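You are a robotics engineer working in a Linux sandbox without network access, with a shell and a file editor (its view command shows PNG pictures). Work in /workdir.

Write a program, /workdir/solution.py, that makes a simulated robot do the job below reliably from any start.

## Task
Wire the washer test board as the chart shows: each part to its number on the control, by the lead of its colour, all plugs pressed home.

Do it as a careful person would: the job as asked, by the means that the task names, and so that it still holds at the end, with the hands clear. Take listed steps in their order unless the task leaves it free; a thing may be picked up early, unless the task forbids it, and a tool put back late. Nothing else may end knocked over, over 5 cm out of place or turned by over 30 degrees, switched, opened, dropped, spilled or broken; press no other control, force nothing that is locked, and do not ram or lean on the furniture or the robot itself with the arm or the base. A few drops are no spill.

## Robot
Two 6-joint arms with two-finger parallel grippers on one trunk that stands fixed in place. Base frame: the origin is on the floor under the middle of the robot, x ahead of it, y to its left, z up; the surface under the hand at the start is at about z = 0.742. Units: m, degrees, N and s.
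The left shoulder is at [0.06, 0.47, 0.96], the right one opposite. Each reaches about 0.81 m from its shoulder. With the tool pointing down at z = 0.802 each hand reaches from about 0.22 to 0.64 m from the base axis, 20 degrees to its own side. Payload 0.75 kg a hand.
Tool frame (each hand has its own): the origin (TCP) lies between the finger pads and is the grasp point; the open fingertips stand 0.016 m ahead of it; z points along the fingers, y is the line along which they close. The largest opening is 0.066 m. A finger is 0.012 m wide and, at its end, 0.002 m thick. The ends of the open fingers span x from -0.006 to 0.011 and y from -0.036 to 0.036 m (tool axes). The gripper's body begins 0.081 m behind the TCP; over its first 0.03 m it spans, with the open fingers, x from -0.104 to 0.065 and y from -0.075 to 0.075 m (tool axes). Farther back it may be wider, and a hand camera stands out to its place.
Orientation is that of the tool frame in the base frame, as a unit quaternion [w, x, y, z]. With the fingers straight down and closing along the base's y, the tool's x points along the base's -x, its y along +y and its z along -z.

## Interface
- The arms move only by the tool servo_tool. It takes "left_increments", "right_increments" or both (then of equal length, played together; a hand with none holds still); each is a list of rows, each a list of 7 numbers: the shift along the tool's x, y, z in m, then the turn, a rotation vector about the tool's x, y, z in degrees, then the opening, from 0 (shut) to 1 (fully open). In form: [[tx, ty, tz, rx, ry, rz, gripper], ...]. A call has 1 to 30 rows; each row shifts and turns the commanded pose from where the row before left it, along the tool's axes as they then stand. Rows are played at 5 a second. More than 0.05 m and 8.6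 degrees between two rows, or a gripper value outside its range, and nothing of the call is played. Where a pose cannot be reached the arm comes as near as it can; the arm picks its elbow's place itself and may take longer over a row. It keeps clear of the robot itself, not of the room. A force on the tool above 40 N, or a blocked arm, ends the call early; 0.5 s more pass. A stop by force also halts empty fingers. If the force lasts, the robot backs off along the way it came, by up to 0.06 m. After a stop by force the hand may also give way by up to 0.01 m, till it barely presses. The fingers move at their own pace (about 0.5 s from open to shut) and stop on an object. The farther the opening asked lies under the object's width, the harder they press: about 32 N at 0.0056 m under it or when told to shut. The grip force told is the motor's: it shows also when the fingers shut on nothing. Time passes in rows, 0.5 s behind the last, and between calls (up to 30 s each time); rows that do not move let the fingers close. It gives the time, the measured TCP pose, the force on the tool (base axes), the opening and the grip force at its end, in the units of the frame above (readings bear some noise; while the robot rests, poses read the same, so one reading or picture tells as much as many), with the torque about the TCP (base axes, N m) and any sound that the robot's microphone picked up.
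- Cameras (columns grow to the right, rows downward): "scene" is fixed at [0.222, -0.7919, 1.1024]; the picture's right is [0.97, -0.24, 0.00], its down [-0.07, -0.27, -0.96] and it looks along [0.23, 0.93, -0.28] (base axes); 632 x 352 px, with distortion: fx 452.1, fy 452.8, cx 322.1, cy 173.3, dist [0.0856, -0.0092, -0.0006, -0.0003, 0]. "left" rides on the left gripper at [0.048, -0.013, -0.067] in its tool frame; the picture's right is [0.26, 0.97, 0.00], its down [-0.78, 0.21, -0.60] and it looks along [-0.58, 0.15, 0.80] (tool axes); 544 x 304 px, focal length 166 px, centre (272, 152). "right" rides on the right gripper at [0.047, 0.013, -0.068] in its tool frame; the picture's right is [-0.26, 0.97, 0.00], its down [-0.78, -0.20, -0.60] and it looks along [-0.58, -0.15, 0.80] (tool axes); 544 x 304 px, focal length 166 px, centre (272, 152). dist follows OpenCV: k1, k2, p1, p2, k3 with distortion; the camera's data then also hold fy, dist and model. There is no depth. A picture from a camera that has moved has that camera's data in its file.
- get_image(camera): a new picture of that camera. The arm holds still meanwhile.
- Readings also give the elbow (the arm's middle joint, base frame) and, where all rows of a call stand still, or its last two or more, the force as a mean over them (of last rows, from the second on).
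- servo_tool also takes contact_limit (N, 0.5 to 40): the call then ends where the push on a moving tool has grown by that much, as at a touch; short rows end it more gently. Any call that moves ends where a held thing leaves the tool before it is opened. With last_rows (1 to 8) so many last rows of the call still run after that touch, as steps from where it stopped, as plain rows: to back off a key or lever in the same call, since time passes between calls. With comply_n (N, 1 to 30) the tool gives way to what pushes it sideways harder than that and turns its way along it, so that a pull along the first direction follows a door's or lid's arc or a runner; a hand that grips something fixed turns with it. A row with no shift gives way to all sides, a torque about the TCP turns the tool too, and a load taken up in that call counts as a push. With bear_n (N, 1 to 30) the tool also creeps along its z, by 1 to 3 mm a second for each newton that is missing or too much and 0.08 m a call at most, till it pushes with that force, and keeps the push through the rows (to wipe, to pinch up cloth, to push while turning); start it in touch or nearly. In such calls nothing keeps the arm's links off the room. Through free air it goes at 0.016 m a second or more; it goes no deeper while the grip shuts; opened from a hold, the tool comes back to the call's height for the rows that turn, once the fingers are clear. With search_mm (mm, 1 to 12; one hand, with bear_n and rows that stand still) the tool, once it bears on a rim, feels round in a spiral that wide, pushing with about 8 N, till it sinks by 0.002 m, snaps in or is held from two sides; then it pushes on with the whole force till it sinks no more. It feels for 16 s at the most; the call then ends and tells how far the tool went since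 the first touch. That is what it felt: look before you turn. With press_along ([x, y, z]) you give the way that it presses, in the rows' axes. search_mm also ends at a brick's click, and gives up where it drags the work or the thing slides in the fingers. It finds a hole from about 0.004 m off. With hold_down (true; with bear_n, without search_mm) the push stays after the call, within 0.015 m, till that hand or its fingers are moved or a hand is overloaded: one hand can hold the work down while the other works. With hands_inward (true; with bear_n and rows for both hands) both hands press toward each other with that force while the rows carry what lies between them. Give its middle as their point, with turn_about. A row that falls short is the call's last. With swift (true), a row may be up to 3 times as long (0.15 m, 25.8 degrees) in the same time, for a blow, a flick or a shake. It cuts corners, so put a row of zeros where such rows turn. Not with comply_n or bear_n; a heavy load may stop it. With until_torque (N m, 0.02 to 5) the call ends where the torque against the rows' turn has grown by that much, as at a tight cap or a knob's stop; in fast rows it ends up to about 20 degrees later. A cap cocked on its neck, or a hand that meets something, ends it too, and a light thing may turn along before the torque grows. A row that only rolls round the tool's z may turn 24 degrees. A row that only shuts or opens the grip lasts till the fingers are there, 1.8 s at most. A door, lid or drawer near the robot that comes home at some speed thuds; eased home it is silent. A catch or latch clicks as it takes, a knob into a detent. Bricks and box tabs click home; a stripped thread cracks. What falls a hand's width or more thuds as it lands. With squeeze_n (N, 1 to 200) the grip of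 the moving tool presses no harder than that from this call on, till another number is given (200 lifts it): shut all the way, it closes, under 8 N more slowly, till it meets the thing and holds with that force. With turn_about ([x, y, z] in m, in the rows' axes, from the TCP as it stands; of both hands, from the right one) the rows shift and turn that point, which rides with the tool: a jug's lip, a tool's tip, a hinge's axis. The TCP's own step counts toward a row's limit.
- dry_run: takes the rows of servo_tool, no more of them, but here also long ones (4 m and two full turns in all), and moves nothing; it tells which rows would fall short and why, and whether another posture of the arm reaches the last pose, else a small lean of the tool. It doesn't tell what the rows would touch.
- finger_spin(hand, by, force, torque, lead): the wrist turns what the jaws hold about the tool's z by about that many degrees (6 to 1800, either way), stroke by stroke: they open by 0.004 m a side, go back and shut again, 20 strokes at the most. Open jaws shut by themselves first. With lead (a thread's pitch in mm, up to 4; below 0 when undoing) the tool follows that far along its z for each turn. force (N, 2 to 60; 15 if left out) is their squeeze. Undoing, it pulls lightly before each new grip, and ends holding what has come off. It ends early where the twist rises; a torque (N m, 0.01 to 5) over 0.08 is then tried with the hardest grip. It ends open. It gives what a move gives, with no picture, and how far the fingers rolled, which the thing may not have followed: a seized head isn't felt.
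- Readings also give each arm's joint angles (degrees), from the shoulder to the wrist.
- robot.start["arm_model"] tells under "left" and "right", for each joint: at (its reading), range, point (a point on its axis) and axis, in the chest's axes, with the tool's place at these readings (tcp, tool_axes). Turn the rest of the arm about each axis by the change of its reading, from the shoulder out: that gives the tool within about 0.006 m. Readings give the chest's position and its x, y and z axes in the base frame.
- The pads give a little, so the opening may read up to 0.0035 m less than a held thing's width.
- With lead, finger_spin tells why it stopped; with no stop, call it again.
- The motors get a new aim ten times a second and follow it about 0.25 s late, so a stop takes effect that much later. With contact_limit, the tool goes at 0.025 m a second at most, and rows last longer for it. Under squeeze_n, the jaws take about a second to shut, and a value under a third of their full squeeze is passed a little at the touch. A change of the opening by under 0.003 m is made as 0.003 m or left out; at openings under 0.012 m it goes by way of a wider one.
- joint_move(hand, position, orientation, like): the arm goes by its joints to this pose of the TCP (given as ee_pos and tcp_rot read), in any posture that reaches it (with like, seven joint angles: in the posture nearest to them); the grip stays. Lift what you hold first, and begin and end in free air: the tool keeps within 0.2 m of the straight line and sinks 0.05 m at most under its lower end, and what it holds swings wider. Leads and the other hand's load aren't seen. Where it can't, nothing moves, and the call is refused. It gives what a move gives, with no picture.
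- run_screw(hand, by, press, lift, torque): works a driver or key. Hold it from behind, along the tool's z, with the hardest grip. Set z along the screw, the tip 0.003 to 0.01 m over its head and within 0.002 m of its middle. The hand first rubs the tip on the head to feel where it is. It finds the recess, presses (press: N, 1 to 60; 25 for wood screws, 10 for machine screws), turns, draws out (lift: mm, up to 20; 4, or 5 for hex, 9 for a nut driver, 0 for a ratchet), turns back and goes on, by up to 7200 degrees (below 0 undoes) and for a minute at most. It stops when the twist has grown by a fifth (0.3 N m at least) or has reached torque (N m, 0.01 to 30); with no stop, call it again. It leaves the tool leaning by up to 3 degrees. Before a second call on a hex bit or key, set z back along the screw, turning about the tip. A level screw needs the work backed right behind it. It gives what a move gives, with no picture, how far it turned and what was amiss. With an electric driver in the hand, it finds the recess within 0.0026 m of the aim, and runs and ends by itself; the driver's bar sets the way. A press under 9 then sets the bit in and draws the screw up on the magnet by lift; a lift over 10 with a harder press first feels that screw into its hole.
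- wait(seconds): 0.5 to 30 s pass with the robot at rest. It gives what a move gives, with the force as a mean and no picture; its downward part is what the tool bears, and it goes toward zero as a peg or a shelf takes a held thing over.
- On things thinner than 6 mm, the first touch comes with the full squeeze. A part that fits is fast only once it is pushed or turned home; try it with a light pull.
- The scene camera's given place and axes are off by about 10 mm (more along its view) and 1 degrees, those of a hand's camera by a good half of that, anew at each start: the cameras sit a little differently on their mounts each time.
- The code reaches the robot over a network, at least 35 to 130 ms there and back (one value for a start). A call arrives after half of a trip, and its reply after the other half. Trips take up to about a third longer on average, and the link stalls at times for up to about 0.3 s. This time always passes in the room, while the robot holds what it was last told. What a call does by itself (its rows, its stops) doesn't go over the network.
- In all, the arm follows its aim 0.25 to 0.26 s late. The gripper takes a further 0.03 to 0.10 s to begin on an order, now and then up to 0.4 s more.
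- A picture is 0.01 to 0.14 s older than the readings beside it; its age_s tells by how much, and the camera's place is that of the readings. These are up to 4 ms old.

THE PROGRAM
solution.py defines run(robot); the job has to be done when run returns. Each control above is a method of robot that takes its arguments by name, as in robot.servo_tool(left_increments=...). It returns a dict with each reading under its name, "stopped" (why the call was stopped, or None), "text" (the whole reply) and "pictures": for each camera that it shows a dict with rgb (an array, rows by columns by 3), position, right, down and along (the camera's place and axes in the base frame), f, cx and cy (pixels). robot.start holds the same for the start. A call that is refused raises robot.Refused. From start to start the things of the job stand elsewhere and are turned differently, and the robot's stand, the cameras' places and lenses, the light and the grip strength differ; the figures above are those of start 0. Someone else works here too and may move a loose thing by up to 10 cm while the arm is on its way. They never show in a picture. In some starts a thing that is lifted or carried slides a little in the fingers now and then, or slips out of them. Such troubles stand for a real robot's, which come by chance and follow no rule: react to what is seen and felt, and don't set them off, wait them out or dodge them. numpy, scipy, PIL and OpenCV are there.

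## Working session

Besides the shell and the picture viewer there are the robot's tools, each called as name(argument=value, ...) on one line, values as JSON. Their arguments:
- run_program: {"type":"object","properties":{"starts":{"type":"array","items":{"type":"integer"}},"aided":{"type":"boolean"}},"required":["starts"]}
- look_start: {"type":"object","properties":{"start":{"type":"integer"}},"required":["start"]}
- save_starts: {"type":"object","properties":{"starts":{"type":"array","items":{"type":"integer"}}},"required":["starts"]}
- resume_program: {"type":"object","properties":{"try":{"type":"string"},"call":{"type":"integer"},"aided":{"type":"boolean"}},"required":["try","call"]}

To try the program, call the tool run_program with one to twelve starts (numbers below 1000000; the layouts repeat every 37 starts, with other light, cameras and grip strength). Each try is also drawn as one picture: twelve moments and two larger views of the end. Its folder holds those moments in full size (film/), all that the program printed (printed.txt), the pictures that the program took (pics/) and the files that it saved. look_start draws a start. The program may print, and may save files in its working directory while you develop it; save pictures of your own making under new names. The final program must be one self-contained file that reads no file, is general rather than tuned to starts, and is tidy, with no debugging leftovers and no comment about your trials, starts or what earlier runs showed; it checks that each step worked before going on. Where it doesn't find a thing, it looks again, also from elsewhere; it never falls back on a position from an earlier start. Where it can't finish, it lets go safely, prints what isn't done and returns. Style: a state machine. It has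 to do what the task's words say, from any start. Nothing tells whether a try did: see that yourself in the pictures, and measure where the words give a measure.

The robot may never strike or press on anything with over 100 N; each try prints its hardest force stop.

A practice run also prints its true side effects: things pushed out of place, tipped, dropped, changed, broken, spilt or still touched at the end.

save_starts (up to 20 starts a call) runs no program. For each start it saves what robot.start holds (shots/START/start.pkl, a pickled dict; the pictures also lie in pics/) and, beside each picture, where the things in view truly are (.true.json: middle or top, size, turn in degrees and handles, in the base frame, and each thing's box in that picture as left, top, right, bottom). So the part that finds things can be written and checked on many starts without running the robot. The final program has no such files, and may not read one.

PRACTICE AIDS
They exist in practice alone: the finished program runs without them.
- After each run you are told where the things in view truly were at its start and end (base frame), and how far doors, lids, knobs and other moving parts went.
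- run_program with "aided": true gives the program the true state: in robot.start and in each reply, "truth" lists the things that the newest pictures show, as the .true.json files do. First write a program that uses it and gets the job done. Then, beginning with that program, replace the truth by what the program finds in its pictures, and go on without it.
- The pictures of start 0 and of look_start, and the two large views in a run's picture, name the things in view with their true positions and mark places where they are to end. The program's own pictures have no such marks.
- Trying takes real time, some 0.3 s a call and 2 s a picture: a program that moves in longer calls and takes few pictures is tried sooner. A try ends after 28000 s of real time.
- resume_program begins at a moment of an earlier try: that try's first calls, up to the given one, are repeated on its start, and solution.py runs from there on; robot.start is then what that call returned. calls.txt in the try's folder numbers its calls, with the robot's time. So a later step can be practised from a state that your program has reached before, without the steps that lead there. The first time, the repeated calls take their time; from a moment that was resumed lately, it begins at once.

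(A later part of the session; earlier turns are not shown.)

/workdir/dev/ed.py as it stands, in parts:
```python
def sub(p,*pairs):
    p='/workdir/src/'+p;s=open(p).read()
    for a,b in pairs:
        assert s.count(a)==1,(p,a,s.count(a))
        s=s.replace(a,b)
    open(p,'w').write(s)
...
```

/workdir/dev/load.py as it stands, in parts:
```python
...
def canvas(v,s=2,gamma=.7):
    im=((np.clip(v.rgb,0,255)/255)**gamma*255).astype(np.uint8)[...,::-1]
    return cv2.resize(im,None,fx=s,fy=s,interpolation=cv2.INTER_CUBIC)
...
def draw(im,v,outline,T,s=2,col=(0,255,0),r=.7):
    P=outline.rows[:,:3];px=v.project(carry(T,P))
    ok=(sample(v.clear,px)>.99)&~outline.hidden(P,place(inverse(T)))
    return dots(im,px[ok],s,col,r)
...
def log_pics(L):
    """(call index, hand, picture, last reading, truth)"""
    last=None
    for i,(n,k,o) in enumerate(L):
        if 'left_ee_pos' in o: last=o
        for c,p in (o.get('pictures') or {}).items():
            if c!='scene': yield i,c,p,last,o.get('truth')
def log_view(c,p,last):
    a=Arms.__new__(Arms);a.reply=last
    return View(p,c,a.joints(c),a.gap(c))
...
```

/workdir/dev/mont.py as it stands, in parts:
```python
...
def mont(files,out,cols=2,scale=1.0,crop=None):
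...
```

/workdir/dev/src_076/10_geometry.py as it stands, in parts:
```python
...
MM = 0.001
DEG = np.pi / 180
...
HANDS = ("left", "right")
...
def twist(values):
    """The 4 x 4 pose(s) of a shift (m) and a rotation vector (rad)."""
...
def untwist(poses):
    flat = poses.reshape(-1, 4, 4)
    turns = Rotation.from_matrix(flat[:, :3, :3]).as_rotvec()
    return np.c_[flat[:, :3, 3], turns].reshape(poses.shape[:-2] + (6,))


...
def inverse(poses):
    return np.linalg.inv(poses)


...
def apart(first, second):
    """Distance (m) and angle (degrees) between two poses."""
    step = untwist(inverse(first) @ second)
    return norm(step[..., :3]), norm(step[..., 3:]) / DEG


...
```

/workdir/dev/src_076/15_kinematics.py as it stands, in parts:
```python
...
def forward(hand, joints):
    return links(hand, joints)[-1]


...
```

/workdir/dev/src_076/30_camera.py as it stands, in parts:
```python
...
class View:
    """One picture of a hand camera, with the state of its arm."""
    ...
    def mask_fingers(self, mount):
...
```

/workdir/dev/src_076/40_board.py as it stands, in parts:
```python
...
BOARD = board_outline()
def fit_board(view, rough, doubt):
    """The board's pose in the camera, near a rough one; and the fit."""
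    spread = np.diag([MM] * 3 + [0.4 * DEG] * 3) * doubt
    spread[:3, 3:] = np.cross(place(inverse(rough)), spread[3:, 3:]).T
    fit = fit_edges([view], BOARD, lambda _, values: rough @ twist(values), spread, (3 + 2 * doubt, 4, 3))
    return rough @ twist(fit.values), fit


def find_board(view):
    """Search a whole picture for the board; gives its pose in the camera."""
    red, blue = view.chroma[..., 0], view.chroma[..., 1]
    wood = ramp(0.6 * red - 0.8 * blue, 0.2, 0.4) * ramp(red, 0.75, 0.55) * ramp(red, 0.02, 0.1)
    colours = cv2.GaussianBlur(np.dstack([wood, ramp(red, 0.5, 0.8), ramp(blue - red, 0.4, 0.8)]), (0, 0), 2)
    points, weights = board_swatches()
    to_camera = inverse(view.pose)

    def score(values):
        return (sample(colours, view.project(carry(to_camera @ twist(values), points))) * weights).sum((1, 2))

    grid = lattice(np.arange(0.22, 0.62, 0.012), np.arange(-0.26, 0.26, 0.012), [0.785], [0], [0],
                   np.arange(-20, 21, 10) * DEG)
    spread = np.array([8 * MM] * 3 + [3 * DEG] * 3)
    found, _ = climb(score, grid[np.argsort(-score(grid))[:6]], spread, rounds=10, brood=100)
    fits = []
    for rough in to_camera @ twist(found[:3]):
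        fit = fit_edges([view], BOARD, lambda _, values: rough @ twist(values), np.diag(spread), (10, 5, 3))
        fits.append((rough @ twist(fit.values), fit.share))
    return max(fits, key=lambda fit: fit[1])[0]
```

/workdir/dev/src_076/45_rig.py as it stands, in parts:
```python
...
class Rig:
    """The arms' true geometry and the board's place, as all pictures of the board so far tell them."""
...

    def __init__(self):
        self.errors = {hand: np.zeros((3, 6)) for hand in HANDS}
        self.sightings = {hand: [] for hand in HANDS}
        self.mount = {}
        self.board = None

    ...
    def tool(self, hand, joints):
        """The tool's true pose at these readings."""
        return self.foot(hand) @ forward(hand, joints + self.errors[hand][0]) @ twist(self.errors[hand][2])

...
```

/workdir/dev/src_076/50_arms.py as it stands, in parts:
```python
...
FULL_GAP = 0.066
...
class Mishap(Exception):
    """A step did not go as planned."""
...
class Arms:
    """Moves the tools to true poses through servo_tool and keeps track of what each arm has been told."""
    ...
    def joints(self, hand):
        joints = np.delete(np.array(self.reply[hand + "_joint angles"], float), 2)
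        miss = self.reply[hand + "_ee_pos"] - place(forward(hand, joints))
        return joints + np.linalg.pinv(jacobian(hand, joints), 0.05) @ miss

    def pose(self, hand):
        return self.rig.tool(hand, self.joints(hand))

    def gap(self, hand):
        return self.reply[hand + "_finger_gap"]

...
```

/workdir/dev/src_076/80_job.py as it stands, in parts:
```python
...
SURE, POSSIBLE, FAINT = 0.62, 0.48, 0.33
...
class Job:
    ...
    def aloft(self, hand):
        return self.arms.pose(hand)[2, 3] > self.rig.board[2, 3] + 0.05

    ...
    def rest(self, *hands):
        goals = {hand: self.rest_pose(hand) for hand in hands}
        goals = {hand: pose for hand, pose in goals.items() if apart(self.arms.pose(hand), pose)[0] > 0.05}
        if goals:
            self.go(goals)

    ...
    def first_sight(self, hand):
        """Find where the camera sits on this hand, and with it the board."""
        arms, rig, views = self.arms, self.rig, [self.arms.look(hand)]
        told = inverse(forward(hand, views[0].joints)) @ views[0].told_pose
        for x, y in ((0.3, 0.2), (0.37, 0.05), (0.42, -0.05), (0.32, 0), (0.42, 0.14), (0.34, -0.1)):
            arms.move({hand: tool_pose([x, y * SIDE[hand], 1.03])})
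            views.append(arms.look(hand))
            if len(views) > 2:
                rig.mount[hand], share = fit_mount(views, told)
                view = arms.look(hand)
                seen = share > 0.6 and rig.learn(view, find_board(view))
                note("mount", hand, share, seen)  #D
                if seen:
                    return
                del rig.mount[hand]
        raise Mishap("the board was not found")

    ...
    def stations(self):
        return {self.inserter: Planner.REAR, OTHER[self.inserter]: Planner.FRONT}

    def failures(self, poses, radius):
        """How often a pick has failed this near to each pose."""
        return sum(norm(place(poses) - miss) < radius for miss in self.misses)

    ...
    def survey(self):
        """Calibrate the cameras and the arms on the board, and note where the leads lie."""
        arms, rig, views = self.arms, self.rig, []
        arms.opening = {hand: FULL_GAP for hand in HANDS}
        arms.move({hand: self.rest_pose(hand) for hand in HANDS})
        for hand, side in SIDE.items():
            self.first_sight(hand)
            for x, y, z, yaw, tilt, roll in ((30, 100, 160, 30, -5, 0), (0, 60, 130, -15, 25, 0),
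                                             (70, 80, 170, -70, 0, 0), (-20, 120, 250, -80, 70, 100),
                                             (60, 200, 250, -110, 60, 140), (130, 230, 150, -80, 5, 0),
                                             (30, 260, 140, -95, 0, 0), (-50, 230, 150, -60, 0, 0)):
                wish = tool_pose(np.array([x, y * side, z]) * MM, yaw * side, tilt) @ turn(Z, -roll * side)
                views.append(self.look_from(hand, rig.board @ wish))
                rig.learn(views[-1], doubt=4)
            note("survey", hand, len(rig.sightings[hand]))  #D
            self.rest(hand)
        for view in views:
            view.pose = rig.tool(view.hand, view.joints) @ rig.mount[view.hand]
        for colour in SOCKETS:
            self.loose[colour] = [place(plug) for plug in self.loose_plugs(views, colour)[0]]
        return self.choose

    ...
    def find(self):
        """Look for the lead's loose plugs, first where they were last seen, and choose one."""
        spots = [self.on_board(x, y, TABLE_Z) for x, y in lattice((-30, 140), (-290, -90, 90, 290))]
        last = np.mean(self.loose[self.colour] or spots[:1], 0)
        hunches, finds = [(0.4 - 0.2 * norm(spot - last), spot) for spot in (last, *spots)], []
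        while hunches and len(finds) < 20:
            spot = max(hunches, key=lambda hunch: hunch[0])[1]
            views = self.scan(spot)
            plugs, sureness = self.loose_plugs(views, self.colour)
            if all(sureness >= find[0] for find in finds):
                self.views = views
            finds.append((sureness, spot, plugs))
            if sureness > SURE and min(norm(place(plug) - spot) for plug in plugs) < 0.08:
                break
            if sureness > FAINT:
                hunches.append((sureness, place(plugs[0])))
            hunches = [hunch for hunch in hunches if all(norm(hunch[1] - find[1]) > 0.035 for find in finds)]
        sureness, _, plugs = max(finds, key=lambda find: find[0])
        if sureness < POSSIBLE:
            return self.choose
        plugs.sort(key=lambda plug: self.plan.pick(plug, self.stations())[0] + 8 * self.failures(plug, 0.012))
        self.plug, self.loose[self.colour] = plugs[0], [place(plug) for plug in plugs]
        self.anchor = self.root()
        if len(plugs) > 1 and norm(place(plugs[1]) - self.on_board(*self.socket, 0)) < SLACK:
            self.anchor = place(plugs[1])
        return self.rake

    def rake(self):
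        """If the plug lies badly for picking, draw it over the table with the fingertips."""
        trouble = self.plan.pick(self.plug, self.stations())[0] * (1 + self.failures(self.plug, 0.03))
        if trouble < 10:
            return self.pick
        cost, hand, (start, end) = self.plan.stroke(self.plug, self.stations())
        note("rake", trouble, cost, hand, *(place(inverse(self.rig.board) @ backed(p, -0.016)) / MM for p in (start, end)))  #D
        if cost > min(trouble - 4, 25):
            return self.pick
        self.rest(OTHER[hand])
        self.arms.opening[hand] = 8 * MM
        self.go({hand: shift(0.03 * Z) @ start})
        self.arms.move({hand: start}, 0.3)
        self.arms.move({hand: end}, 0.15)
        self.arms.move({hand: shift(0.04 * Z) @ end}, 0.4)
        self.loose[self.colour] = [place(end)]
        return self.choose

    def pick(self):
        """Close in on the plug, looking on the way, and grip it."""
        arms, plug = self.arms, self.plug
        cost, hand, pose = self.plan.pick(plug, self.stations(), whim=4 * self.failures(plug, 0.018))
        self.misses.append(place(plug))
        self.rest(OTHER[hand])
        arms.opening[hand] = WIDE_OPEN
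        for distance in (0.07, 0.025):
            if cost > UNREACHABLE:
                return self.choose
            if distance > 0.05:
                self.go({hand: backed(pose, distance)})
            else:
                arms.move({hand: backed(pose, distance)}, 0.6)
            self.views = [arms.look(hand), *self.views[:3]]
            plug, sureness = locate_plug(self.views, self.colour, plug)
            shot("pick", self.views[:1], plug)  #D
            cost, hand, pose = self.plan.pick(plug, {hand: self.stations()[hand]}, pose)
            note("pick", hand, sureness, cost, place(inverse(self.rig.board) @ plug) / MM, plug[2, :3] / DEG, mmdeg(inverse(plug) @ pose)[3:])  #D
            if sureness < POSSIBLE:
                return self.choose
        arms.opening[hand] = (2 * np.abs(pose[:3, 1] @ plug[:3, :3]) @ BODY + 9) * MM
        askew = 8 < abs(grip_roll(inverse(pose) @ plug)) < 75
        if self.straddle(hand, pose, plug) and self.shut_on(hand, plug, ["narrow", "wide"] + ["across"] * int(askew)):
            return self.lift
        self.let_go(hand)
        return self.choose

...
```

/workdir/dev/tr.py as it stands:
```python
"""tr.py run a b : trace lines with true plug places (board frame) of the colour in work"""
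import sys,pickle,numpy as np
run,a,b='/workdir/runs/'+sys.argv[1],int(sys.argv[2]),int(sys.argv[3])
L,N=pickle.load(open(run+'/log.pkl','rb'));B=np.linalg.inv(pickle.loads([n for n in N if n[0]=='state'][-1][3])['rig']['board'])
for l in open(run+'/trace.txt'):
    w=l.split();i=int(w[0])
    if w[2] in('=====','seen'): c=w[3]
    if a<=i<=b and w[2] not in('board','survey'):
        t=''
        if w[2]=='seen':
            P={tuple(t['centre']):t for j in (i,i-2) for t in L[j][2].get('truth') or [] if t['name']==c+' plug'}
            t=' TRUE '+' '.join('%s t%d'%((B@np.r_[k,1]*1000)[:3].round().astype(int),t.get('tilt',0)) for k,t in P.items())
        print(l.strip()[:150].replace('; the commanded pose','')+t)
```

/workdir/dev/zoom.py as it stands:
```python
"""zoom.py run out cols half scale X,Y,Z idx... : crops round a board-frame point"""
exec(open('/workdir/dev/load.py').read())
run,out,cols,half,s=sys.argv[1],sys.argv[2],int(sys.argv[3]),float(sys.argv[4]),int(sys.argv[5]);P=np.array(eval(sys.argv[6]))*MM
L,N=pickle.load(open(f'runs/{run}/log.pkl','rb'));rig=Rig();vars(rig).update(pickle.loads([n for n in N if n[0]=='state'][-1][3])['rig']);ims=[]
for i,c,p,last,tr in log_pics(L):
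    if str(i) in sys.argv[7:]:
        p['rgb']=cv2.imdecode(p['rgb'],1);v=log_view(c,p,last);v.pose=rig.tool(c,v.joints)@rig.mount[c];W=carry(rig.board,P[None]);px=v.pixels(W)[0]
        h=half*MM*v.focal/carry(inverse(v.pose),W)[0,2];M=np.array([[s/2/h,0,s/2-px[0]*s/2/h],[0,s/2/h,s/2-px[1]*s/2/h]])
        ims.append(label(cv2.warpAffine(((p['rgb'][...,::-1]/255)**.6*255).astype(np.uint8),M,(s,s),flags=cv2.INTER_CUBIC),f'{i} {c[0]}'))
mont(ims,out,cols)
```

```bash
cd /workdir; python3 dev/tr.py 076_start350 515 760 | cut -c1-215; sed -n 3,9p runs/076_start350/trace.txt | cut -c1-160
```

```text
515 t926 pressed 20 True [-0.4 0.3 9.2 0.6 -0.6 0.1] [-4.1 -5.0 24]
516 t929 pressed 24 True [-0.5 0.1 9.3 0.6 -0.6 0.3] [-1.0 -1.8 27]
519 t934 seat (134.7, 0) 0.183 0.786
521 t942 ===== red (0, 72) left
527 t950 seen red [-72 -202 -38 34] [-77 -202 -37 39] [-77 -206 -33 23] [-82 -195 -37 52] [-55 -200 -36 37] TRUE [ -84 -208  -36] t89 [ -86 -195  -37] t90
533 t959 seen red [-74 -203 -34 26] [-71 -200 -38 32] [-81 -197 -37 53] [-83 -205 -38 23] [-81 -199 -37 31] TRUE [ -84 -208  -36] t89 [ -86 -195  -37] t90
539 t967 seen red [-69 -204 -36 38] [-79 -201 -39 35] [-78 -211 -35 56] [-80 -207 -39 58] [-80 -208 -30 25] TRUE [ -84 -208  -36] t89 [ -86 -195  -37] t90
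545 t976 seen red [-27 24 -10.6 36] [-27 22 -10.6 16.7] [-32 47 -28 33] [-27 7.6 1.1 38] [-26 18.6 -10.5 13.7] TRUE [ -84 -208  -36] t89 [ -86 -195  -37] t90
551 t984 seen red [-27 6.4 4.8 37] [-42 9.7 8.6 32] TRUE [ -84 -208  -36] t89 [ -86 -195  -37] t90
557 t991 seen red [-82 -206 -39 50] [-78 -207 -41 34] [-70 -214 -31 44] [-83 -195 -40 34] [-5.3 -254 13.7 41] TRUE [ -84 -208  -36] t89 [ -86 -195  -37] t90
563 t1000 seen red [-34 35 -27 36] [-33 27 -18.2 37] [-31 4.8 5.8 26] [96 -197 -38 38] [-28 -1.0 6.3 36] TRUE [ -84 -208  -36] t89 [ -86 -195  -37] t90
569 t1007 seen red [-71 -201 -37 29] [-63 -199 -40 31] [-72 -198 -38 21] [-64 -199 -41 35] [-71 -201 -27 31] TRUE [ -84 -208  -36] t89 [ -86 -195  -37] t90
576 t1018 seen red [-32 25 2.5 44] [-34 26 2.8 50] [-33 24 2.7 44] [-8.1 36 -28 32] [-26 50 -18.8 24] TRUE [ -84 -208  -36] t89 [ -86 -195  -37] t90
582 t1025 seen red [-20 30 0.2 54] [-19.7 37 6.2 37] [-19.8 35 6.1 49] [-21 30 3.6 45] [-19.3 38 11.0 39] TRUE [ -84 -208  -36] t89 [ -86 -195  -37] t90
597 t1046 pick right 0.514 2.35 [-78 -210 -37] [3.1 -57 -0.6] [-81 -97 -47]
599 t1048 pick right 0.451 2.08 [-78 -210 -36] [1.0 -57 -0.6] [-81 -97 -47]
599 t1048 ===== red (0, 72) left
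605 t1057 seen red [-75 -202 -39 28] [-80 -200 -34 44] [-74 -201 -35 27] [-65 -196 -47 19.0] [-81 -205 -29 23] TRUE [ -84 -208  -36] t89 [ -86 -195  -37] t90
611 t1065 seen red [-69 -201 -38 31] [-79 -200 -38 32] [-78 -210 -35 55] [-74 -204 -37 29] [-79 -207 -38 56] TRUE [ -84 -208  -36] t89 [ -86 -195  -37] t90
617 t1074 seen red [-1.0 -199 -24 31] [-58 -199 -34 46] [-63 -197 -26 45] [-69 -194 -11.1 30] [9.3 -196 -27 28] TRUE [ -84 -208  -36] t89
623 t1082 seen red [-83 -198 -35 27] [-72 -212 -33 39] [-85 -194 -41 32] [-91 -189 -39 42] [-84 -204 -36 29] TRUE [ -84 -208  -36] t89 [ -86 -195  -37] t90
629 t1090 seen red [-33 30 -21 37] [-35 36 -28 37] [-30 4.6 6.5 22] [-28 2.1 4.4 33] [-31 33 -27 35] TRUE [ -84 -208  -36] t89
635 t1098 seen red [-26 9.1 1.6 28] [-27 13.6 -6.0 8.0] [-30 9.9 2.6 32] [-29 24 -29 24] TRUE [ -84 -208  -36] t89
642 t1109 seen red [-32 22 -0.2 36] [-28 17.9 -4.8 16.2] [-32 23 1.0 34] [-32 23 2.6 42] [-31 24 0.8 37] TRUE [ -84 -208  -36] t89 [ -86 -195  -37] t90
648 t1116 seen red [-22 31 1.0 55] [-19.6 39 7.3 41] [-22 30 1.9 52] [-20 33 2.9 42] [-20 38 9.4 39] TRUE [ -84 -208  -36] t89 [ -86 -195  -37] t90
654 t1124 seen red [-34 51 6.8 46] TRUE [ -84 -208  -36] t89 [ -86 -195  -37] t90
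661 t1135 seen red [-31 9.1 3.0 30] [-29 11.3 -2.1 14.7] [-27 22 -31 10.2] [-28 17.6 -20.0 0.1] TRUE [ -84 -208  -36] t89 [ -86 -195  -37] t90
671 t1153 pick right 0.533 2.71 [-78 -209 -36] [5.1 -57 -0.8] [-81 -97 -47]
673 t1155 pick right 0.438 2.36 [-78 -209 -36] [3.1 -57 -0.6] [-81 -97 -47]
673 t1155 ===== red (0, 72) left
679 t1164 seen red [-75 -201 -36 15.5] [-72 -202 -40 17.2] [-81 -198 -36 44] [-78 -204 -34 13.0] [-77 -208 -28 26] TRUE [ -84 -208  -36] t89 [ -86 -195  -37] t90
685 t1172 seen red [-69 -203 -35 29] [-76 -202 -36 30] [-77 -211 -34 48] [-81 -207 -34 22] [-64 -199 -38 37] TRUE [ -84 -208  -36] t89 [ -86 -195  -37] t90
691 t1180 seen red [-27 24 -10.2 33] [-23 19.4 -9.4 5.3] [-32 47 -27 34] [-24 -201 -38 25] [-27 5.7 2.8 44] TRUE [ -84 -208  -36] t89
697 t1189 seen red [-26 7.6 2.7 35] [-29 12.4 -4.7 6.8] [-46 6.5 13.4 30] [-31 12.0 -5.5 8.5] TRUE [ -84 -208  -36] t89
703 t1196 seen red [-79 -207 -37 37] [-82 -195 -41 26] [-84 -189 -37 41] [-67 -215 -29 46] [-8.9 -250 10.5 41] TRUE [ -84 -208  -36] t89 [ -86 -195  -37] t90
709 t1204 seen red [-34 34 -26 37] [-30 0.3 6.9 34] [-34 38 -29 34] [-30 24 -19.6 32] [-31 27 -18.2 37] TRUE [ -84 -208  -36] t89
716 t1216 seen red [-28 20 2.6 44] [-31 18.0 -1.3 30] [-17.5 29 -30 33] TRUE [ -84 -208  -36] t89 [ -86 -195  -37] t90
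722 t1222 seen red [-24 25 -1.6 47] [-25 24 2.1 46] [-23 26 -0.0 41] [-24 27 4.3 39] [-23 26 2.5 45] TRUE [ -84 -208  -36] t89
728 t1230 seen red [-39 49 7.2 44] [-29 22 -6.9 37] TRUE [ -84 -208  -36] t89
735 t1240 seen red [-28 10.7 0.6 25] [-28 11.8 -3.9 2.7] TRUE [ -84 -208  -36] t89
745 t1258 pick right 0.506 2.14 [-78 -210 -36] [1.2 -57 -1.1] [-81 -97 -47]
747 t1260 pick right 0.472 2.16 [-77 -209 -36] [1.4 -57 -0.7] [-81 -97 -47]
747 t1260 ===== red (134.7, 104) left
753 t1269 seen red [-70 -201 -37 17.1] [-75 -198 -36 19.0] [-81 -197 -36 45] [-71 -198 -46 6.0] [-78 -210 -36 46] TRUE [ -84 -208  -36] t89 [ -86 -195  -37] t90
759 t1277 seen red [-77 -202 -37 23] [-73 -197 -41 19.4] [-78 -210 -35 46] [-79 -207 -38 48] [-82 -193 -39 42] TRUE [ -84 -208  -36] t89 [ -86 -195  -37] t90
30 t38 mount right 0.879 True
46 t63 survey right 9
47 t66 seen yellow [152 236 -40 75] [198 250 -40 75] [152 236 -40 44] [198 250 -40 45] [153 237 -39 36]
47 t66 seen red [-55 -256 -40 68] [-10.0 -237 -40 68] [-52 -256 -40 30] [-8.5 -239 -36 41] [-51 -256 -38 34]
47 t66 seen blue [-61 257 -39 62] [-108 258 -38 61] [-62 259 2.1 21] [-58 258 -38 26] [-61 256 -39 32]
47 t66 seen green [117 -285 -41 63] [76 -269 -39 68] [118 -291 -43 33] [76 -272 -36 38] [76 -273 -42 33]
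47 t66 seen black [86 227 -40 77] [38 226 -40 70] [38 230 -39 35] [87 230 -40 33] [-110 225 -39 43]
```

```bash
cd /workdir; python3 dev/zoom.py 076_start350 view/a1.png 4 45 300 "(-85,-202,-37)" 523 527 535 537 539 557 597 599; python3 dev/hist.py 076_start350 red P 2>&1 | tail -3 | cut -c1-300; cat src/60_plugs.py
cat > /tmp/f.py <<'EOF'
exec(open('/workdir/dev/load.py').read())
L,N=pickle.load(open('runs/076_start355/log.pkl','rb'));rig=Rig();vars(rig).update(pickle.loads([n for n in N if n[0]=='state'][1][3])['rig']);ims=[]
print(rig.errors['left'][0],rig.errors['left'][1]/([MM]*3+[DEG]*3))
for i,c,p,last,tr in log_pics(L):
    if i in(7,9):
        p['rgb']=cv2.imdecode(p['rgb'],1);v=log_view(c,p,last);v.pose=forward(c,v.joints)@rig.mount[c]
        if i==7: S=rig.sightings['left'][0][1];B=v.pose@S;print(untwist(B)/([MM]*3+[DEG]*3),untwist(rig.board)/([MM]*3+[DEG]*3),fit_board(v,S,1)[1].share)
        ims.append(draw(canvas(v,1.3),v,BOARD,inverse(v.pose)@B,1.3))
mont(ims,'view/a2.png',2)
EOF
python3 /tmp/f.py
```

```text
['076_start350', 'red', 'P']


# ---------------------------------------------------------------- seeing the plugs

# Plug frame (mm): origin in the middle of the body, z toward the metal tip, y along the wide side.
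BODY = np.array([6, 9, 12])
TIP = np.array([3, 6, 21])
# The middle of the fingers' pads in the tool frame.
PAD = np.array([3.5, 0, 11]) * MM
# For each colour: its direction in the chroma plane, and where it begins to count and counts in full.
HUES = {"red": (-5, 0.2, 0.65), "green": (-143, 0.12, 0.55), "blue": (133, 0.2, 0.55), "yellow": (-86, 0.24, 0.6)}


def plug_outline(with_tip):
    outline = Outline()
    outline.box(*((-half, half) for half in BODY - 0.3), 1.5)
    if with_tip:
        outline.box((-TIP[0], TIP[0]), (-TIP[1], TIP[1]), (BODY[2], TIP[2]), 1.2)
    return outline


def plug_probes():
    """Pairs of points on and around a plug: sideways (in its half widths, plus mm), along it, toward the eye."""
    body, beside = ([(*aside, z, 0) for z in (-7, 0, 7)] for aside in ((0.5, 0), (1, 2.5)))
    tip, around = [(0.2, 0, 17.5, 2)], [(0.6, 3.5, 19, 0), (0, 3, 26.5, 0), (1, 0, -18, 0)]
    cable, verge = ([(0, step, z, 0) for z in (-19, -24, -29, -34)] for step in (0, 5.5))
    return np.array(body + beside + tip + around + cable + verge)[:, None] * [[1, 1, 1, 1], [-1, -1, 1, 1]]


PLUG, PLUG_BODY = plug_outline(True), plug_outline(False)
PROBES = plug_probes().reshape(-1, 4)


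def likeness(view, colour):
    """For each pixel: how much it looks like this colour's lead, and a tint that speaks against that."""
    if colour not in view.maps:
        if colour in HUES:
            angle, low, high = HUES[colour]
            along, across = np.moveaxis(view.chroma @ turn(Z, angle)[:2, :2], -1, 0)
            layers = ramp(along - 1.2 * np.abs(across), low, high), np.zeros_like(along)
        else:
            layers = 5.5 - view.light, ramp(norm(view.chroma), 0.2, 0.5)
        view.maps = {colour: np.dstack(layers).astype(np.float32)}
    return view.maps[colour]


def plug_contrast(views, colour, poses):
    """How well a plug at each pose stands out in the views, up to 1: by its tip, sides, ends and cable."""
    total, weight = np.zeros((5, len(poses))), 0.5
    for view in views:
        in_camera = inverse(view.pose) @ poses
        eyes = place(inverse(in_camera))
        toward = unit(eyes * [1, 1, 0])[:, None]
        aside = np.cross(Z, toward)
        widths = (np.abs(aside) @ BODY * PROBES[:, 0] + PROBES[:, 1])[..., None]
        pixels = view.project(carry(in_camera, (widths * aside + PROBES[:, 2:3] * Z + PROBES[:, 3:] * toward) * MM))
        values, tint = sample(likeness(view, colour), pixels).T.reshape(2, -1, 2, len(poses))
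        body, beside, (tip,), (by_tip, ahead, behind), cable, verge = np.split(values, [3, 6, 7, 10, 14])
        sides, rear = (np.maximum(step, -0.4 * step).mean(0) for step in (body - beside, body[0] - behind))
        cues = [body.min((0, 1)) - tip.max(0), *(sides + by_tip - tip), rear + (ahead - tip).mean(0),
                np.minimum(cable - verge, 0.6).mean((0, 1)) + np.maximum((cable - verge).min(1), 0).mean(0)]
        cues = np.tanh(2.5 * (cues - body.std((0, 1)))) - tint[[0, 1, 2, 6]].mean((0, 1))
        weights = ramp(sample(view.clear, pixels[:, :14]).mean(1), 0.6, 1)
        weights *= np.minimum(1, 0.22 * norm(eyes[:, :2]) / norm(eyes) ** 2) ** 2
        total, weight = total + weights * cues, weight + weights
    return (total / weight).mean(0) - (total / weight).std(0) / 2


def fit_plug(views, pose, spread, reaches=(5, 3)):
    """Lay the plug's edges on the views, each of which may be a little off; gives the pose and the fit."""
    def in_camera(view, values):
        first = 6 + 2 * views.index(view)
        drift = np.c_[values[:, first:first + 2], np.zeros(len(values))]
        return shift(drift) @ inverse(view.pose) @ pose @ twist(values[:, :6])

    fit = fit_edges(views, PLUG, in_camera, np.diag([*spread] + [0.6 * MM] * 2 * len(views)), reaches)
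    return pose @ twist(fit.values[:6]), fit


def fit_held(views, colour, tool, held):
    """The pose in the tool's frame of a plug between the pads, where it can slide and pivot; and the fit."""
    closing = np.abs(held[1, :3])
    spread = np.r_[(2 - 1.7 * closing ** 2) * MM, (0.5 + 4 * closing + 4 * closing[:2].min() * Z) * DEG]
    found = []
    for changes in (lattice((0, 4, -4), [0], [0]), lattice([0], (0, 5, -5), np.arange(-60, 61, 12)),
                    lattice([0], (0, 8, -8), wrap(np.arange(72, 290, 12)))):
        for across, along, angle in changes:
            start = shift(PAD + across * MM * X) @ turn(Y, angle) @ shift(-PAD) @ held @ shift(along * MM * Z)
            pose, fit = fit_plug(views, tool @ start, spread, (9, 4, 3))
            surprise = (abs(across) + abs(along)) / 300 + abs(angle) / 1500
            surprise += 0.1 * (len(views) == 1) * ramp(apart(pose, tool @ held)[1], 8, 14)
            found.append((fit.share + 0.18 * plug_contrast(views, colour, pose[None])[0] - surprise, pose, fit))
        _, pose, fit = max(found, key=lambda entry: entry[0])
        if fit.share > 0.57:
            break
    return inverse(tool) @ pose, fit


def seat_gap(view, board, socket):
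    """How far a plug stands above its home in this socket; None if the view does not show one there."""
    pivot = inverse(view.pose) @ board @ shift(np.array([*socket, -4]) * MM)
    spread = np.diag([0.4 * MM, 0.4 * MM, 3 * MM] + [2 * DEG] * 3)
    middle, home = shift(17.5 * MM * Z), (-1.8 if socket[0] == CONTROL_X else -1) * MM
    fit = fit_edges([view], PLUG_BODY, lambda _, values: pivot @ twist(values) @ middle, spread, (7, 4, 3))
    note("seat", socket, (fit.values[2] - home) / MM, fit.share)  #D
    return fit.values[2] - home if fit.share > 0.42 else None


def views_of(views, position, most=5):
    """The nearest views that show a place."""
    shown = [view for view in views if sample(view.clear, view.pixels(position[None]))[0] > 0.99]
    return sorted(shown, key=lambda view: norm(place(view.pose) - position))[:most]


def locate_plug(views, colour, guess):
    """The pose of a loose plug near a guess, and how sure that is."""
    spread = np.array([2 * MM] * 3 + [8 * DEG] * 2 + [0])
    found, _ = climb(lambda values: plug_contrast(views, colour, guess @ twist(values)), np.zeros((2, 6)), spread)
    poses, fits = zip(*(fit_plug(views, rough @ turn(Z, roll), [2 * MM] * 3 + [7 * DEG] * 2 + [14 * DEG], (6, 4, 3))
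                        for rough in (guess, guess @ twist(found[0])) for roll in (0, 45, 90, 135)))
    sureness = 0.7 * np.array([fit.share for fit in fits]) + 0.3 * plug_contrast(views, colour, np.array(poses))
    return poses[sureness.argmax()], sureness.max()


def plug_guesses(views, colour, board, likely):
    """Poses of what may be loose plugs, the best first, from blobs in the views laid onto level planes."""
    xs, ys = np.arange(-170, 330, 4), np.arange(-480, 480, 4)
    blobs = []
    for level in (7, 18, 30, 52):
        points = carry(board, lattice(xs, ys, [TABLE_Z + level]) * MM).reshape(len(xs), len(ys), 3)
        total, weight = 0, 1e-6
        for view in views:
            pixels, sight = view.pixels(points), place(view.pose) - points
            weights = sample(view.clear, pixels) * (0.2 * sight[..., 2] / (sight ** 2).sum(-1)) ** 2
            total, weight = total + weights[..., None] * sample(likeness(view, colour), pixels), weight + weights
        spot, ground = (cv2.GaussianBlur(total, (0, 0), size) / cv2.GaussianBlur(weight, (0, 0), size)[..., None]
                        for size in (0.8, 4))
        strength = np.tanh(5 * (spot - ground)[..., 0]) * (1 - spot[..., 1]) * ramp(weight, 0.05, 0.8)
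        blobs.append(np.c_[points[strength > 0.1], strength[strength > 0.1]])
    blobs = np.vstack(blobs)
    if not len(blobs):
        return []

    def score(poses):
        return plug_contrast(views, colour, poses) * likely(place(poses))

    places = blobs[np.argsort(-blobs[:, 3] * likely(blobs[:, :3]))[:1200], :3]
    starts = shift(places)[:, None] @ turn(Z, np.arange(0, 360, 10)) @ turn(Y, (-92, -125) * 18)
    scores = np.array([plug_contrast(views, colour, poses) for poses in starts.swapaxes(0, 1)]) * likely(places)
    starts = spaced(starts.reshape(-1, 4, 4)[np.argsort(-scores.T.ravel())[:500]], 12 * MM)[:24]
    found, scores = climb(lambda values: score(twist(values)), untwist(starts),
                          np.array([2.5 * MM] * 3 + [14 * DEG] * 3), brood=40)
    return spaced(twist(found), 14 * MM)[:min(5, (scores > 0.25).sum())]


def spaced(poses, distance):
    """The plug poses without those whose ends both lie this near to an earlier one's."""
    ends, kept = carry(poses, np.outer([1, -1], BODY * Z * MM)), [0]
    for index in range(1, len(poses)):
        if norm(ends[kept] - ends[index]).max(1).min() > distance:
            kept.append(index)
    return poses[kept]
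[ 0.793  0.084 -0.    -2.511 -2.245 -1.139] [-0.55   0.547 -1.022  0.365 -0.211 -0.346]
[455.15   91.08  794.037   0.309   3.953   6.281] [473.145  80.867 796.309   0.      0.      4.354] 0.50762986293725
```

View /workdir/view/a1.png

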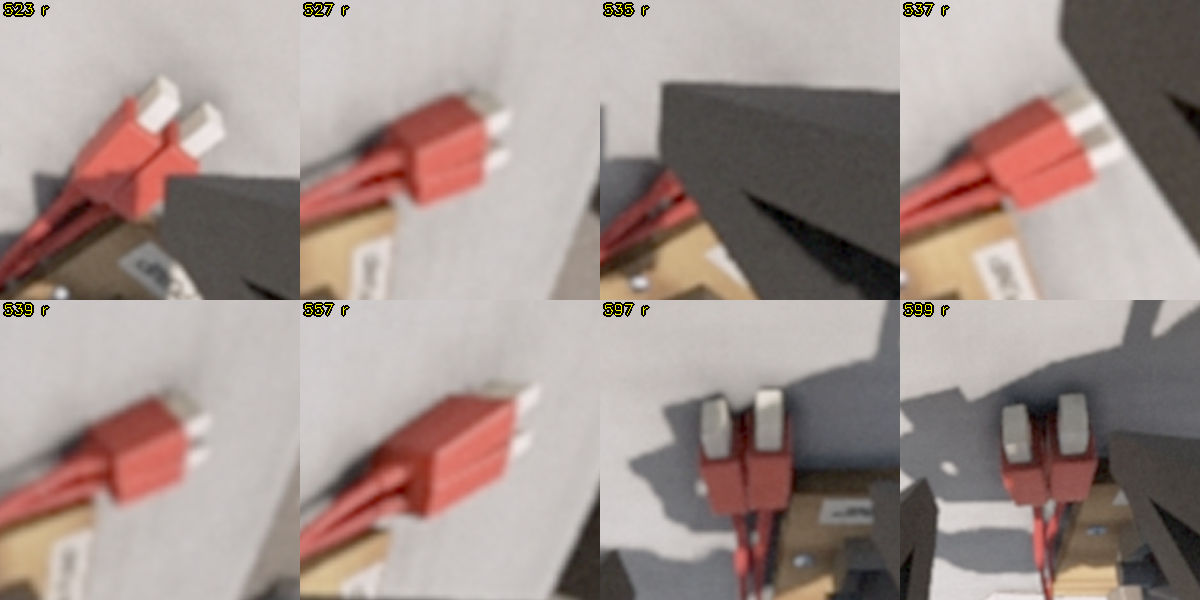

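View /workdir/view/a2.png

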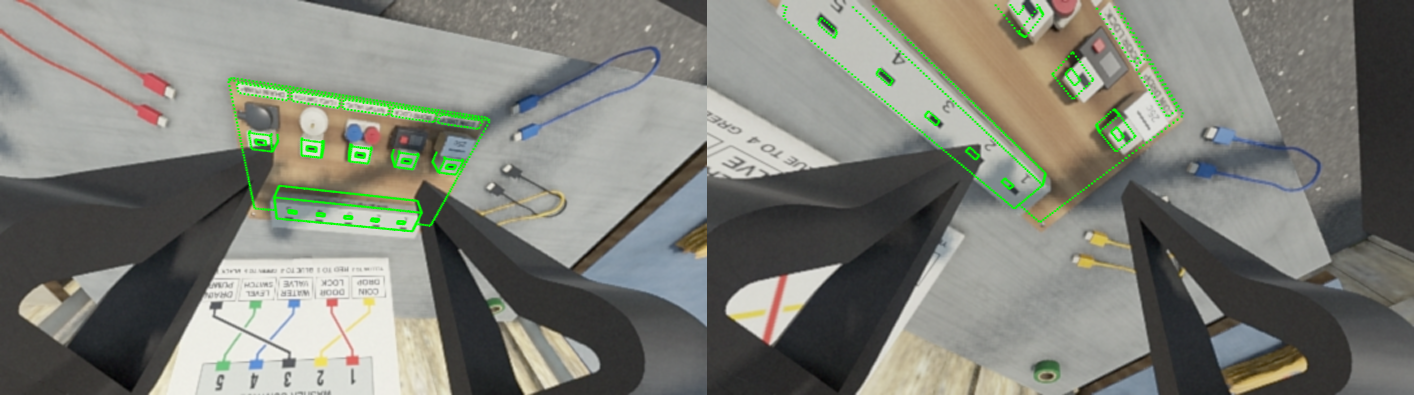

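```bash
cd /workdir; cat > /tmp/f.py <<'EOF'
exec(open('/workdir/dev/load.py').read())
V=[]
for run in sorted(glob.glob('runs/06[0456]_*/log.pkl')+glob.glob('runs/051_*/log.pkl')+glob.glob('runs/076_*/log.pkl')):
    L,N=pickle.load(open(run,'rb'));rig=Rig();vars(rig).update(pickle.loads([n for n in N if n[0]=='state'][1][3])['rig'])
    for i,c,p,last,tr in log_pics(L[:50]):
        if i in (7,30):
            p['rgb']=cv2.imdecode(p['rgb'],1);a=Arms.__new__(Arms);a.reply=last
            V.append((run[5:17],c,p,a.joints(c),a.gap(c),rig.mount[c],inverse(rig.tool(c,a.joints(c))@rig.mount[c])@rig.board))
pickle.dump(V,open('/tmp/first.pkl','wb'))
EOF
python3 /tmp/f.py; cat > dev/first.py <<'EOF'
exec(open('/workdir/dev/load.py').read())
R=[];t=time.time()
for run,c,p,j,g,m,T in pickle.load(open('/tmp/first.pkl','rb')):
    v=View(p,c,j,g);v.pose=forward(c,j)@m;v.mask_fingers(m);S,fit=fit_board(v,find_board(v),1);d,a=apart(S,T)
    R.append((round(fit.share,2),int(fit.met),run,c[0],round(d*1000,1),round(a,1)))
R.sort();f=lambda R:' | '.join(' '.join(map(str,r)) for r in R)
print(f(R[:14]));print('median',R[len(R)//2][0],time.time()-t);print(f(sorted(R,key=lambda r:-r[5])[:8]))
EOF
python3 dev/first.py; sed -n '/^def climb/,/^$/p;/^def fit_edges/,$p' src/20_edges.py
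```

```text
0.54 270 076_start355 l 0.4 0.4 | 0.54 281 060_start202 l 0.3 0.1 | 0.58 286 060_start198 l 0.2 0.2 | 0.59 300 064_start247 l 0.6 0.1 | 0.6 277 051_start158 l 1.4 0.3 | 0.6 303 076_start372 r 0.3 0.1 | 0.61 289 064_start248 l 0.9 0.2 | 0.61 295 060_start212 l 0.9 0.1 | 0.61 298 060_start212 r 0.6 0.2 | 0.61 307 066_start261 l 0.6 0.2 | 0.62 357 076_start350 r 0.7 0.1 | 0.63 352 065_start290 r 0.8 0.3 | 0.63 354 065_start285 r 0.4 0.3 | 0.64 286 065_start293 r 1.1 0.1
median 0.73 52.75148057937622
0.64 313 060_start205 r 1.3 1.2 | 0.7 304 064_start246 l 0.6 0.6 | 0.7 333 060_start218 r 1.4 0.5 | 0.54 270 076_start355 l 0.4 0.4 | 0.7 368 051_start157 l 1.0 0.4 | 0.73 329 066_start269 l 0.9 0.4 | 0.78 344 076_start341 l 1.0 0.4 | 0.8 379 065_start260 l 2.0 0.4
def fit_edges(views, outline, in_camera, spread, reaches, start=None, tries=40):
    """Lay an outline on the edges of the views.

    in_camera(view, values) gives the model's poses in the camera for rows of parameters, which are
    expected about zero with the covariance spread @ spread.T.
    """
    count = spread.shape[1]
    state = np.zeros(count) if start is None else np.linalg.lstsq(spread, start, rcond=None)[0]
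    random = np.random.default_rng(0)
    for reach in reaches:
        nudged = (state + np.vstack([np.zeros(count), np.eye(count) * 0.01])) @ spread.T
        terms = [edge_terms(view, outline, in_camera(view, nudged), reach) for view in views]
        terms = [term for term in terms if term]
        if not terms:
            return Fit(spread @ state)
        moves, weights, offsets, strengths = (np.concatenate(part) for part in zip(*terms))
        moves = moves / 0.01
        steps = random.normal(size=(tries, count)) * np.linspace(0, 1.5, tries)[:, None]
        steps /= np.maximum(1, np.abs(steps @ moves.T).mean(1) * 2 / reach)[:, None]
        for blur in np.r_[np.geomspace(max(1, reach / 4), 0.7, 8), 0.7, 0.7]:
            misses = offsets - (steps @ moves.T)[..., None]
            votes = strengths * np.exp(-0.5 * np.minimum((misses / blur) ** 2, 60))
            belief = votes * (0.5 * weights / blur ** 2 / (votes.sum(-1) + 0.2))[..., None]
            information = (moves.T * belief.sum(-1)[:, None]) @ moves
            pull = (belief * misses).sum(-1) @ moves - (state + steps)
            steps += np.linalg.solve(information + np.eye(count), pull[..., None])[..., 0]
        met = votes.max(-1) @ weights
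        best = np.argmax(met - 0.5 * norm(state + steps) ** 2)
        state, tries = state + steps[best], max(4, tries // 4)
    scale = np.linalg.pinv(spread)
    return Fit(spread @ state, met[best] / weights.sum(), met[best], scale.T @ information[best] @ scale)


def climb(score, starts, spread, rounds=6, brood=60):
def climb(score, starts, spread, rounds=6, brood=60):
    """Random hill climbing from each row of starts; gives the rows and scores, best first."""
    """Random hill climbing from each row of starts; gives the rows and scores, best first."""
    random = np.random.default_rng(0)
    random = np.random.default_rng(0)
    rows = np.arange(len(starts))
    rows = np.arange(len(starts))
    for size in np.geomspace(1, 0.25, rounds):
    for size in np.geomspace(1, 0.25, rounds):
        steps = random.normal(size=(len(starts), brood, len(spread))) * spread * size
        steps = random.normal(size=(len(starts), brood, len(spread))) * spread * size
        steps[:, 0] = 0
        steps[:, 0] = 0
        trials = starts[:, None] + steps
        trials = starts[:, None] + steps
        scores = score(trials.reshape(-1, len(spread))).reshape(-1, brood)
        scores = score(trials.reshape(-1, len(spread))).reshape(-1, brood)
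        starts = trials[rows, scores.argmax(1)]
        starts = trials[rows, scores.argmax(1)]
    order = np.argsort(-scores.max(1))
    order = np.argsort(-scores.max(1))
    return starts[order], scores.max(1)[order]
    return starts[order], scores.max(1)[order]
```

```bash
cd /workdir; cat > /tmp/e.py <<'EOF'
exec(open('/workdir/dev/ed.py').read())
sub('40_board.py',("for rough in to_camera @ twist(found[:3]):","for rough in to_camera @ twist(found):"))
sub('45_rig.py',('''    def __init__(self):
        self.errors''','''    def __init__(self):
        self.forget()

    def forget(self):
        self.errors'''))
sub('80_job.py',("return self.arms.pose(hand)[2, 3] > self.rig.board[2, 3] + 0.05","return self.rig.board is None or self.arms.pose(hand)[2, 3] > self.rig.board[2, 3] + 0.05"),
("            if len(views) > 2:\n","            if len(views) > 2 + self.mishaps % 4:\n"),
('''"""Find where the camera sits on this hand, and with it the board."""''','''"""Find where the camera sits on this hand, and with it the board; after a mishap, from elsewhere."""'''),
('''        arms.opening = {hand: FULL_GAP for hand in HANDS}
''','''        rig.forget()
        arms.opening = {hand: FULL_GAP for hand in HANDS}
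'''),
('''            self.rest(hand)
        for view in views:''','''            self.rest(hand)
            if len(rig.sightings[hand]) < 8 - min(self.mishaps, 3):
                raise Mishap("the views of the board do not agree")
        for view in views:'''),
('''        if sureness < POSSIBLE:
            return self.choose
        plugs.sort''','''        if sureness < POSSIBLE - 0.04 * min(self.tries[self.socket] - 1, 3):
            return self.choose
        plugs.sort'''),
('''        trouble = self.plan.pick(self.plug, self.stations())[0] * (1 + self.failures(self.plug, 0.03))
        if trouble < 10:''','''        trouble = (self.plan.pick(self.plug, self.stations())[0] + 4.5) * (1 + self.failures(self.plug, 0.03))
        if trouble < 14:'''),
("if cost > min(trouble - 4, 25):","if cost > min(trouble - 8, 25):"),
('''        arms, plug = self.arms, self.plug
        cost, hand, pose = self.plan.pick(plug, self.stations(), whim=4 * self.failures(plug, 0.018))''',
'''        arms, plug, failures = self.arms, self.plug, self.failures(self.plug, 0.018)
        cost, hand, pose = self.plan.pick(plug, self.stations(), whim=4 * failures)'''),
('''            if sureness < POSSIBLE:
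                return self.choose
        arms.opening''','''            if sureness < POSSIBLE - 0.05 * min(failures, 2):
                return self.choose
        arms.opening'''))
EOF
python3 /tmp/e.py; python3 dev/first.py | tail -2 | cut -c1-300; sed -i 's/)+3: return/)+6: return/' /tmp/set.txt; echo 'ORDER=("red",)' > /tmp/set2.txt; cat /tmp/set.txt >> /tmp/set2.txt
python3 dev/build.py --debug --set "$(cat /tmp/set2.txt)" --resume runs/076_start350 521; python3 dev/tr.py 076_start363 395 660 | grep -v "pressed 1\|pressed 2[04]\|seen" | cut -c1-150 | tail -52;  python3 dev/tr.py 076_start312 478 492
```

```text
median 0.73 86.57043099403381
0.75 384 076_start355 l 4.8 7.0 | 0.7 304 064_start246 l 0.6 0.6 | 0.7 333 060_start218 r 1.4 0.5 | 0.7 368 051_start157 l 1.0 0.4 | 0.73 329 066_start269 l 0.9 0.4 | 0.78 344 076_start341 l 1.0 0.4 | 0.8 365 051_start164 l 0.5 0.4 | 0.8 379 065_start260 l 2.0 0.4
resume state runs/076_start350 find log index 521
1790 lines
490 t790 held left right 0.689 144 [11.9 14.4] 61.3 moved -33.2 [0.8 0.2] 1.08
491 t793 meet 1.48 [-64 -34 187] [0.7 0.2 0.6] 0.202 [37 38 74 77 54 64] [33 27 82 60 53 32] [37 39 73 77 56 64]
495 t801 held left right 0.662 140 [11.9 14.8] 63 moved -34.7 [0.0 0.4] 1.65
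499 t806 shut right 11.1 [1.5 0.8 21] 165 89.9
504 t809 held left right 0.589 125 [2.0 21] 166 moved 89.5 [0.5 -0.1] 0.969
506 t811 shut left 20.2 [8.6 0.2 14.3] 60.2 -32.1
510 t813 held left right 0.732 139 [8.9 13.6] 60.4 moved -31.2 [0.3 -0.7] 0.222
516 t828 held left 0.708 84.6 [8.6 13.5] 59.2 moved -30.6 [-0.3 -0.1] -1.19
516 t828 meet 1.93 [-85 -31 173] [0.9 -0.4 0.2] 0.201 [37 41 70 71 61 16.4] [67 31 103 -116 62 22] [37 40 72 73 60 13.8]
520 t840 held left right 0.709 147 [8.8 13.6] 57.7 moved -33.1 [0.2 0.1] -1.55
524 t844 shut right 10.9 [0.6 -0.4 21] 165 89.9
529 t847 held left right 0.628 134 [0.9 21] 167 moved 89.5 [0.3 0.1] 1.39
533 t851 shut left 20.2 [8.5 0.1 13.3] 60.1 -31.9
537 t853 held left right 0.741 148 [8.3 12.9] 59.1 moved -32.6 [-0.2 -0.4] -0.956
542 t868 held left 0.749 90 [8.5 12.5] 58.6 moved -31.4 [0.2 -0.4] -0.506
542 t868 meet 1.7 [-66 -30 182] [0.9 -0.1 0.4] 0.201 [37 41 65 63 60 50] [30 32 85 83 62 -7.2] [38 40 66 62 58 50]
546 t878 held left right 0.769 145 [8.5 12.6] 60.4 moved -31.9 [0.0 0.1] 1.77
549 t882 shut right 10.9 [-4.6 -0.8 19.4] 135 -89.8
554 t885 held left right 0.658 135 [-3.6 17.6] 135 moved -89.8 [1.0 -1.9] -0.144
560 t891 shut left 20.2 [9.2 -1.2 13.0] 60.1 -31.9
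564 t893 held left right 0.741 143 [6.9 12.7] 60.4 moved -31.8 [-2.4 -0.3] 0.389
569 t907 held left 0.764 81.7 [6.5 12.7] 59.5 moved -31.2 [-0.4 -0.0] -0.942
571 t908 hover [-0.6 -0.2 -4.2 0.1 0.1 -0.1] [42 67 40 -28 15.2 26]
572 t910 pressed 2 False [-0.8 -0.3 1.0 0.1 -0.3 0.1] [-3.9 5.1 5.1]
573 t911 pressed 9 False [-0.8 -0.2 1.4 0.0 -0.3 0.1] [-3.7 6.2 7.3]
574 t913 pressed 9 False [-1.3 -0.7 2.6 0.2 -0.5 0.0] [-1.0 -0.7 5.3]
579 t927 pressed 28 False [-1.8 -0.7 3.3 -0.1 -0.1 -0.2] [-3.0 1.8 6.7]
582 t931 held left 0.601 63.8 [6.8 12.5] 63.4 moved -31 [0.3 -0.3] 3.87
584 t932 seat (134.7, 0) 3.92 0.658
592 t939 shut left 20.2 [5.5 -0.9 13.2] 59.5 -31.9
597 t954 pressed 28 False [-1.6 -1.1 5.3 0.2 -0.5 -0.0] [-2.1 2.0 6.5]
601 t959 seat (134.7, 0) 5.61 0.774
607 t965 blocked [-0.7 1.2 -4.7]
607 t965 MISHAP check the fingers do not get round the plug
610 t977 ===== black (134.7, 0) left
614 t984 seat (134.7, 0) 6.01 0.688
618 t988 shut left 20.5 [6.6 0.7 12.7] 59.6 -32.3
623 t1003 pressed 28 False [-0.9 -0.8 4.0 0.0 -0.3 -0.6] [-0.6 0.5 10.2]
627 t1009 seat (134.7, 0) 4.57 0.696
630 t1011 blocked [-1.7 3.1 -10.6]
630 t1011 MISHAP check the fingers do not get round the plug
633 t1023 ===== black (134.7, 0) left
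637 t1031 seat (134.7, 0) 4.87 0.752
641 t1034 blocked [-2.0 2.3 -8.7]
641 t1034 MISHAP check the fingers do not get round the plug
644 t1046 ===== red (0, 72) left
652 t1056 pick right 0.785 0.123 [-58 -243 -40] [57 2.2 1.2] [-143 -0.0 110]
654 t1058 pick right 0.784 0.129 [-58 -243 -39] [57 2.3 -0.1] [-143 -0.0 110]
657 t1061 straddle 0 [0.6 -0.1 -0.2]
658 t1062 shut right 16.9 [14.5 0.0 14.6] -105 -0.0734
660 t1063 held right 0.768 88.9 [14.6 14.4] -106 moved -0.134 [0.1 -0.2] -1.17
660 t1063 meet 1.95 [-159 -103 440] [-0.1 1.0 0.2] 0.0607 [26 8.9 79 81 80 -2.2] [77 24 69 -111 45 12.6]
482 t889 straddle 0 [-0.5 0.2 0.2]
483 t890 shut left 16.8 [7.0 0.2 11.6] 82.4 -0.0988
485 t891 held left 0.792 106 [7.1 13.0] 80.3 moved 0.0152 [0.1 1.4] -2.15
485 t891 meet 9.25 [29 126 113] [0.9 -0.1 0.4] 0.23 [24 31 80 30 66 89] [46 61 53 124 35 52] [12.1 46 85 82 87 47]
487 t899 STOP stopped in row 19 (right hand): the force on the tool passed its limit at 58 N (the readings are from after the stop); the commanded pos
487 t899 MISHAP hand_over stopped in row 19 (right hand): the force on the tool passed its limit at 58 N (the readings are from after the stop); the c
490 t906 meet 9.22 [57 110 127] [0.8 -0.6 0.3] 0.234 [26 22 96 43 33 59] [45 61 52 127 33 19.2] [12.9 49 76 83 85 22]
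```

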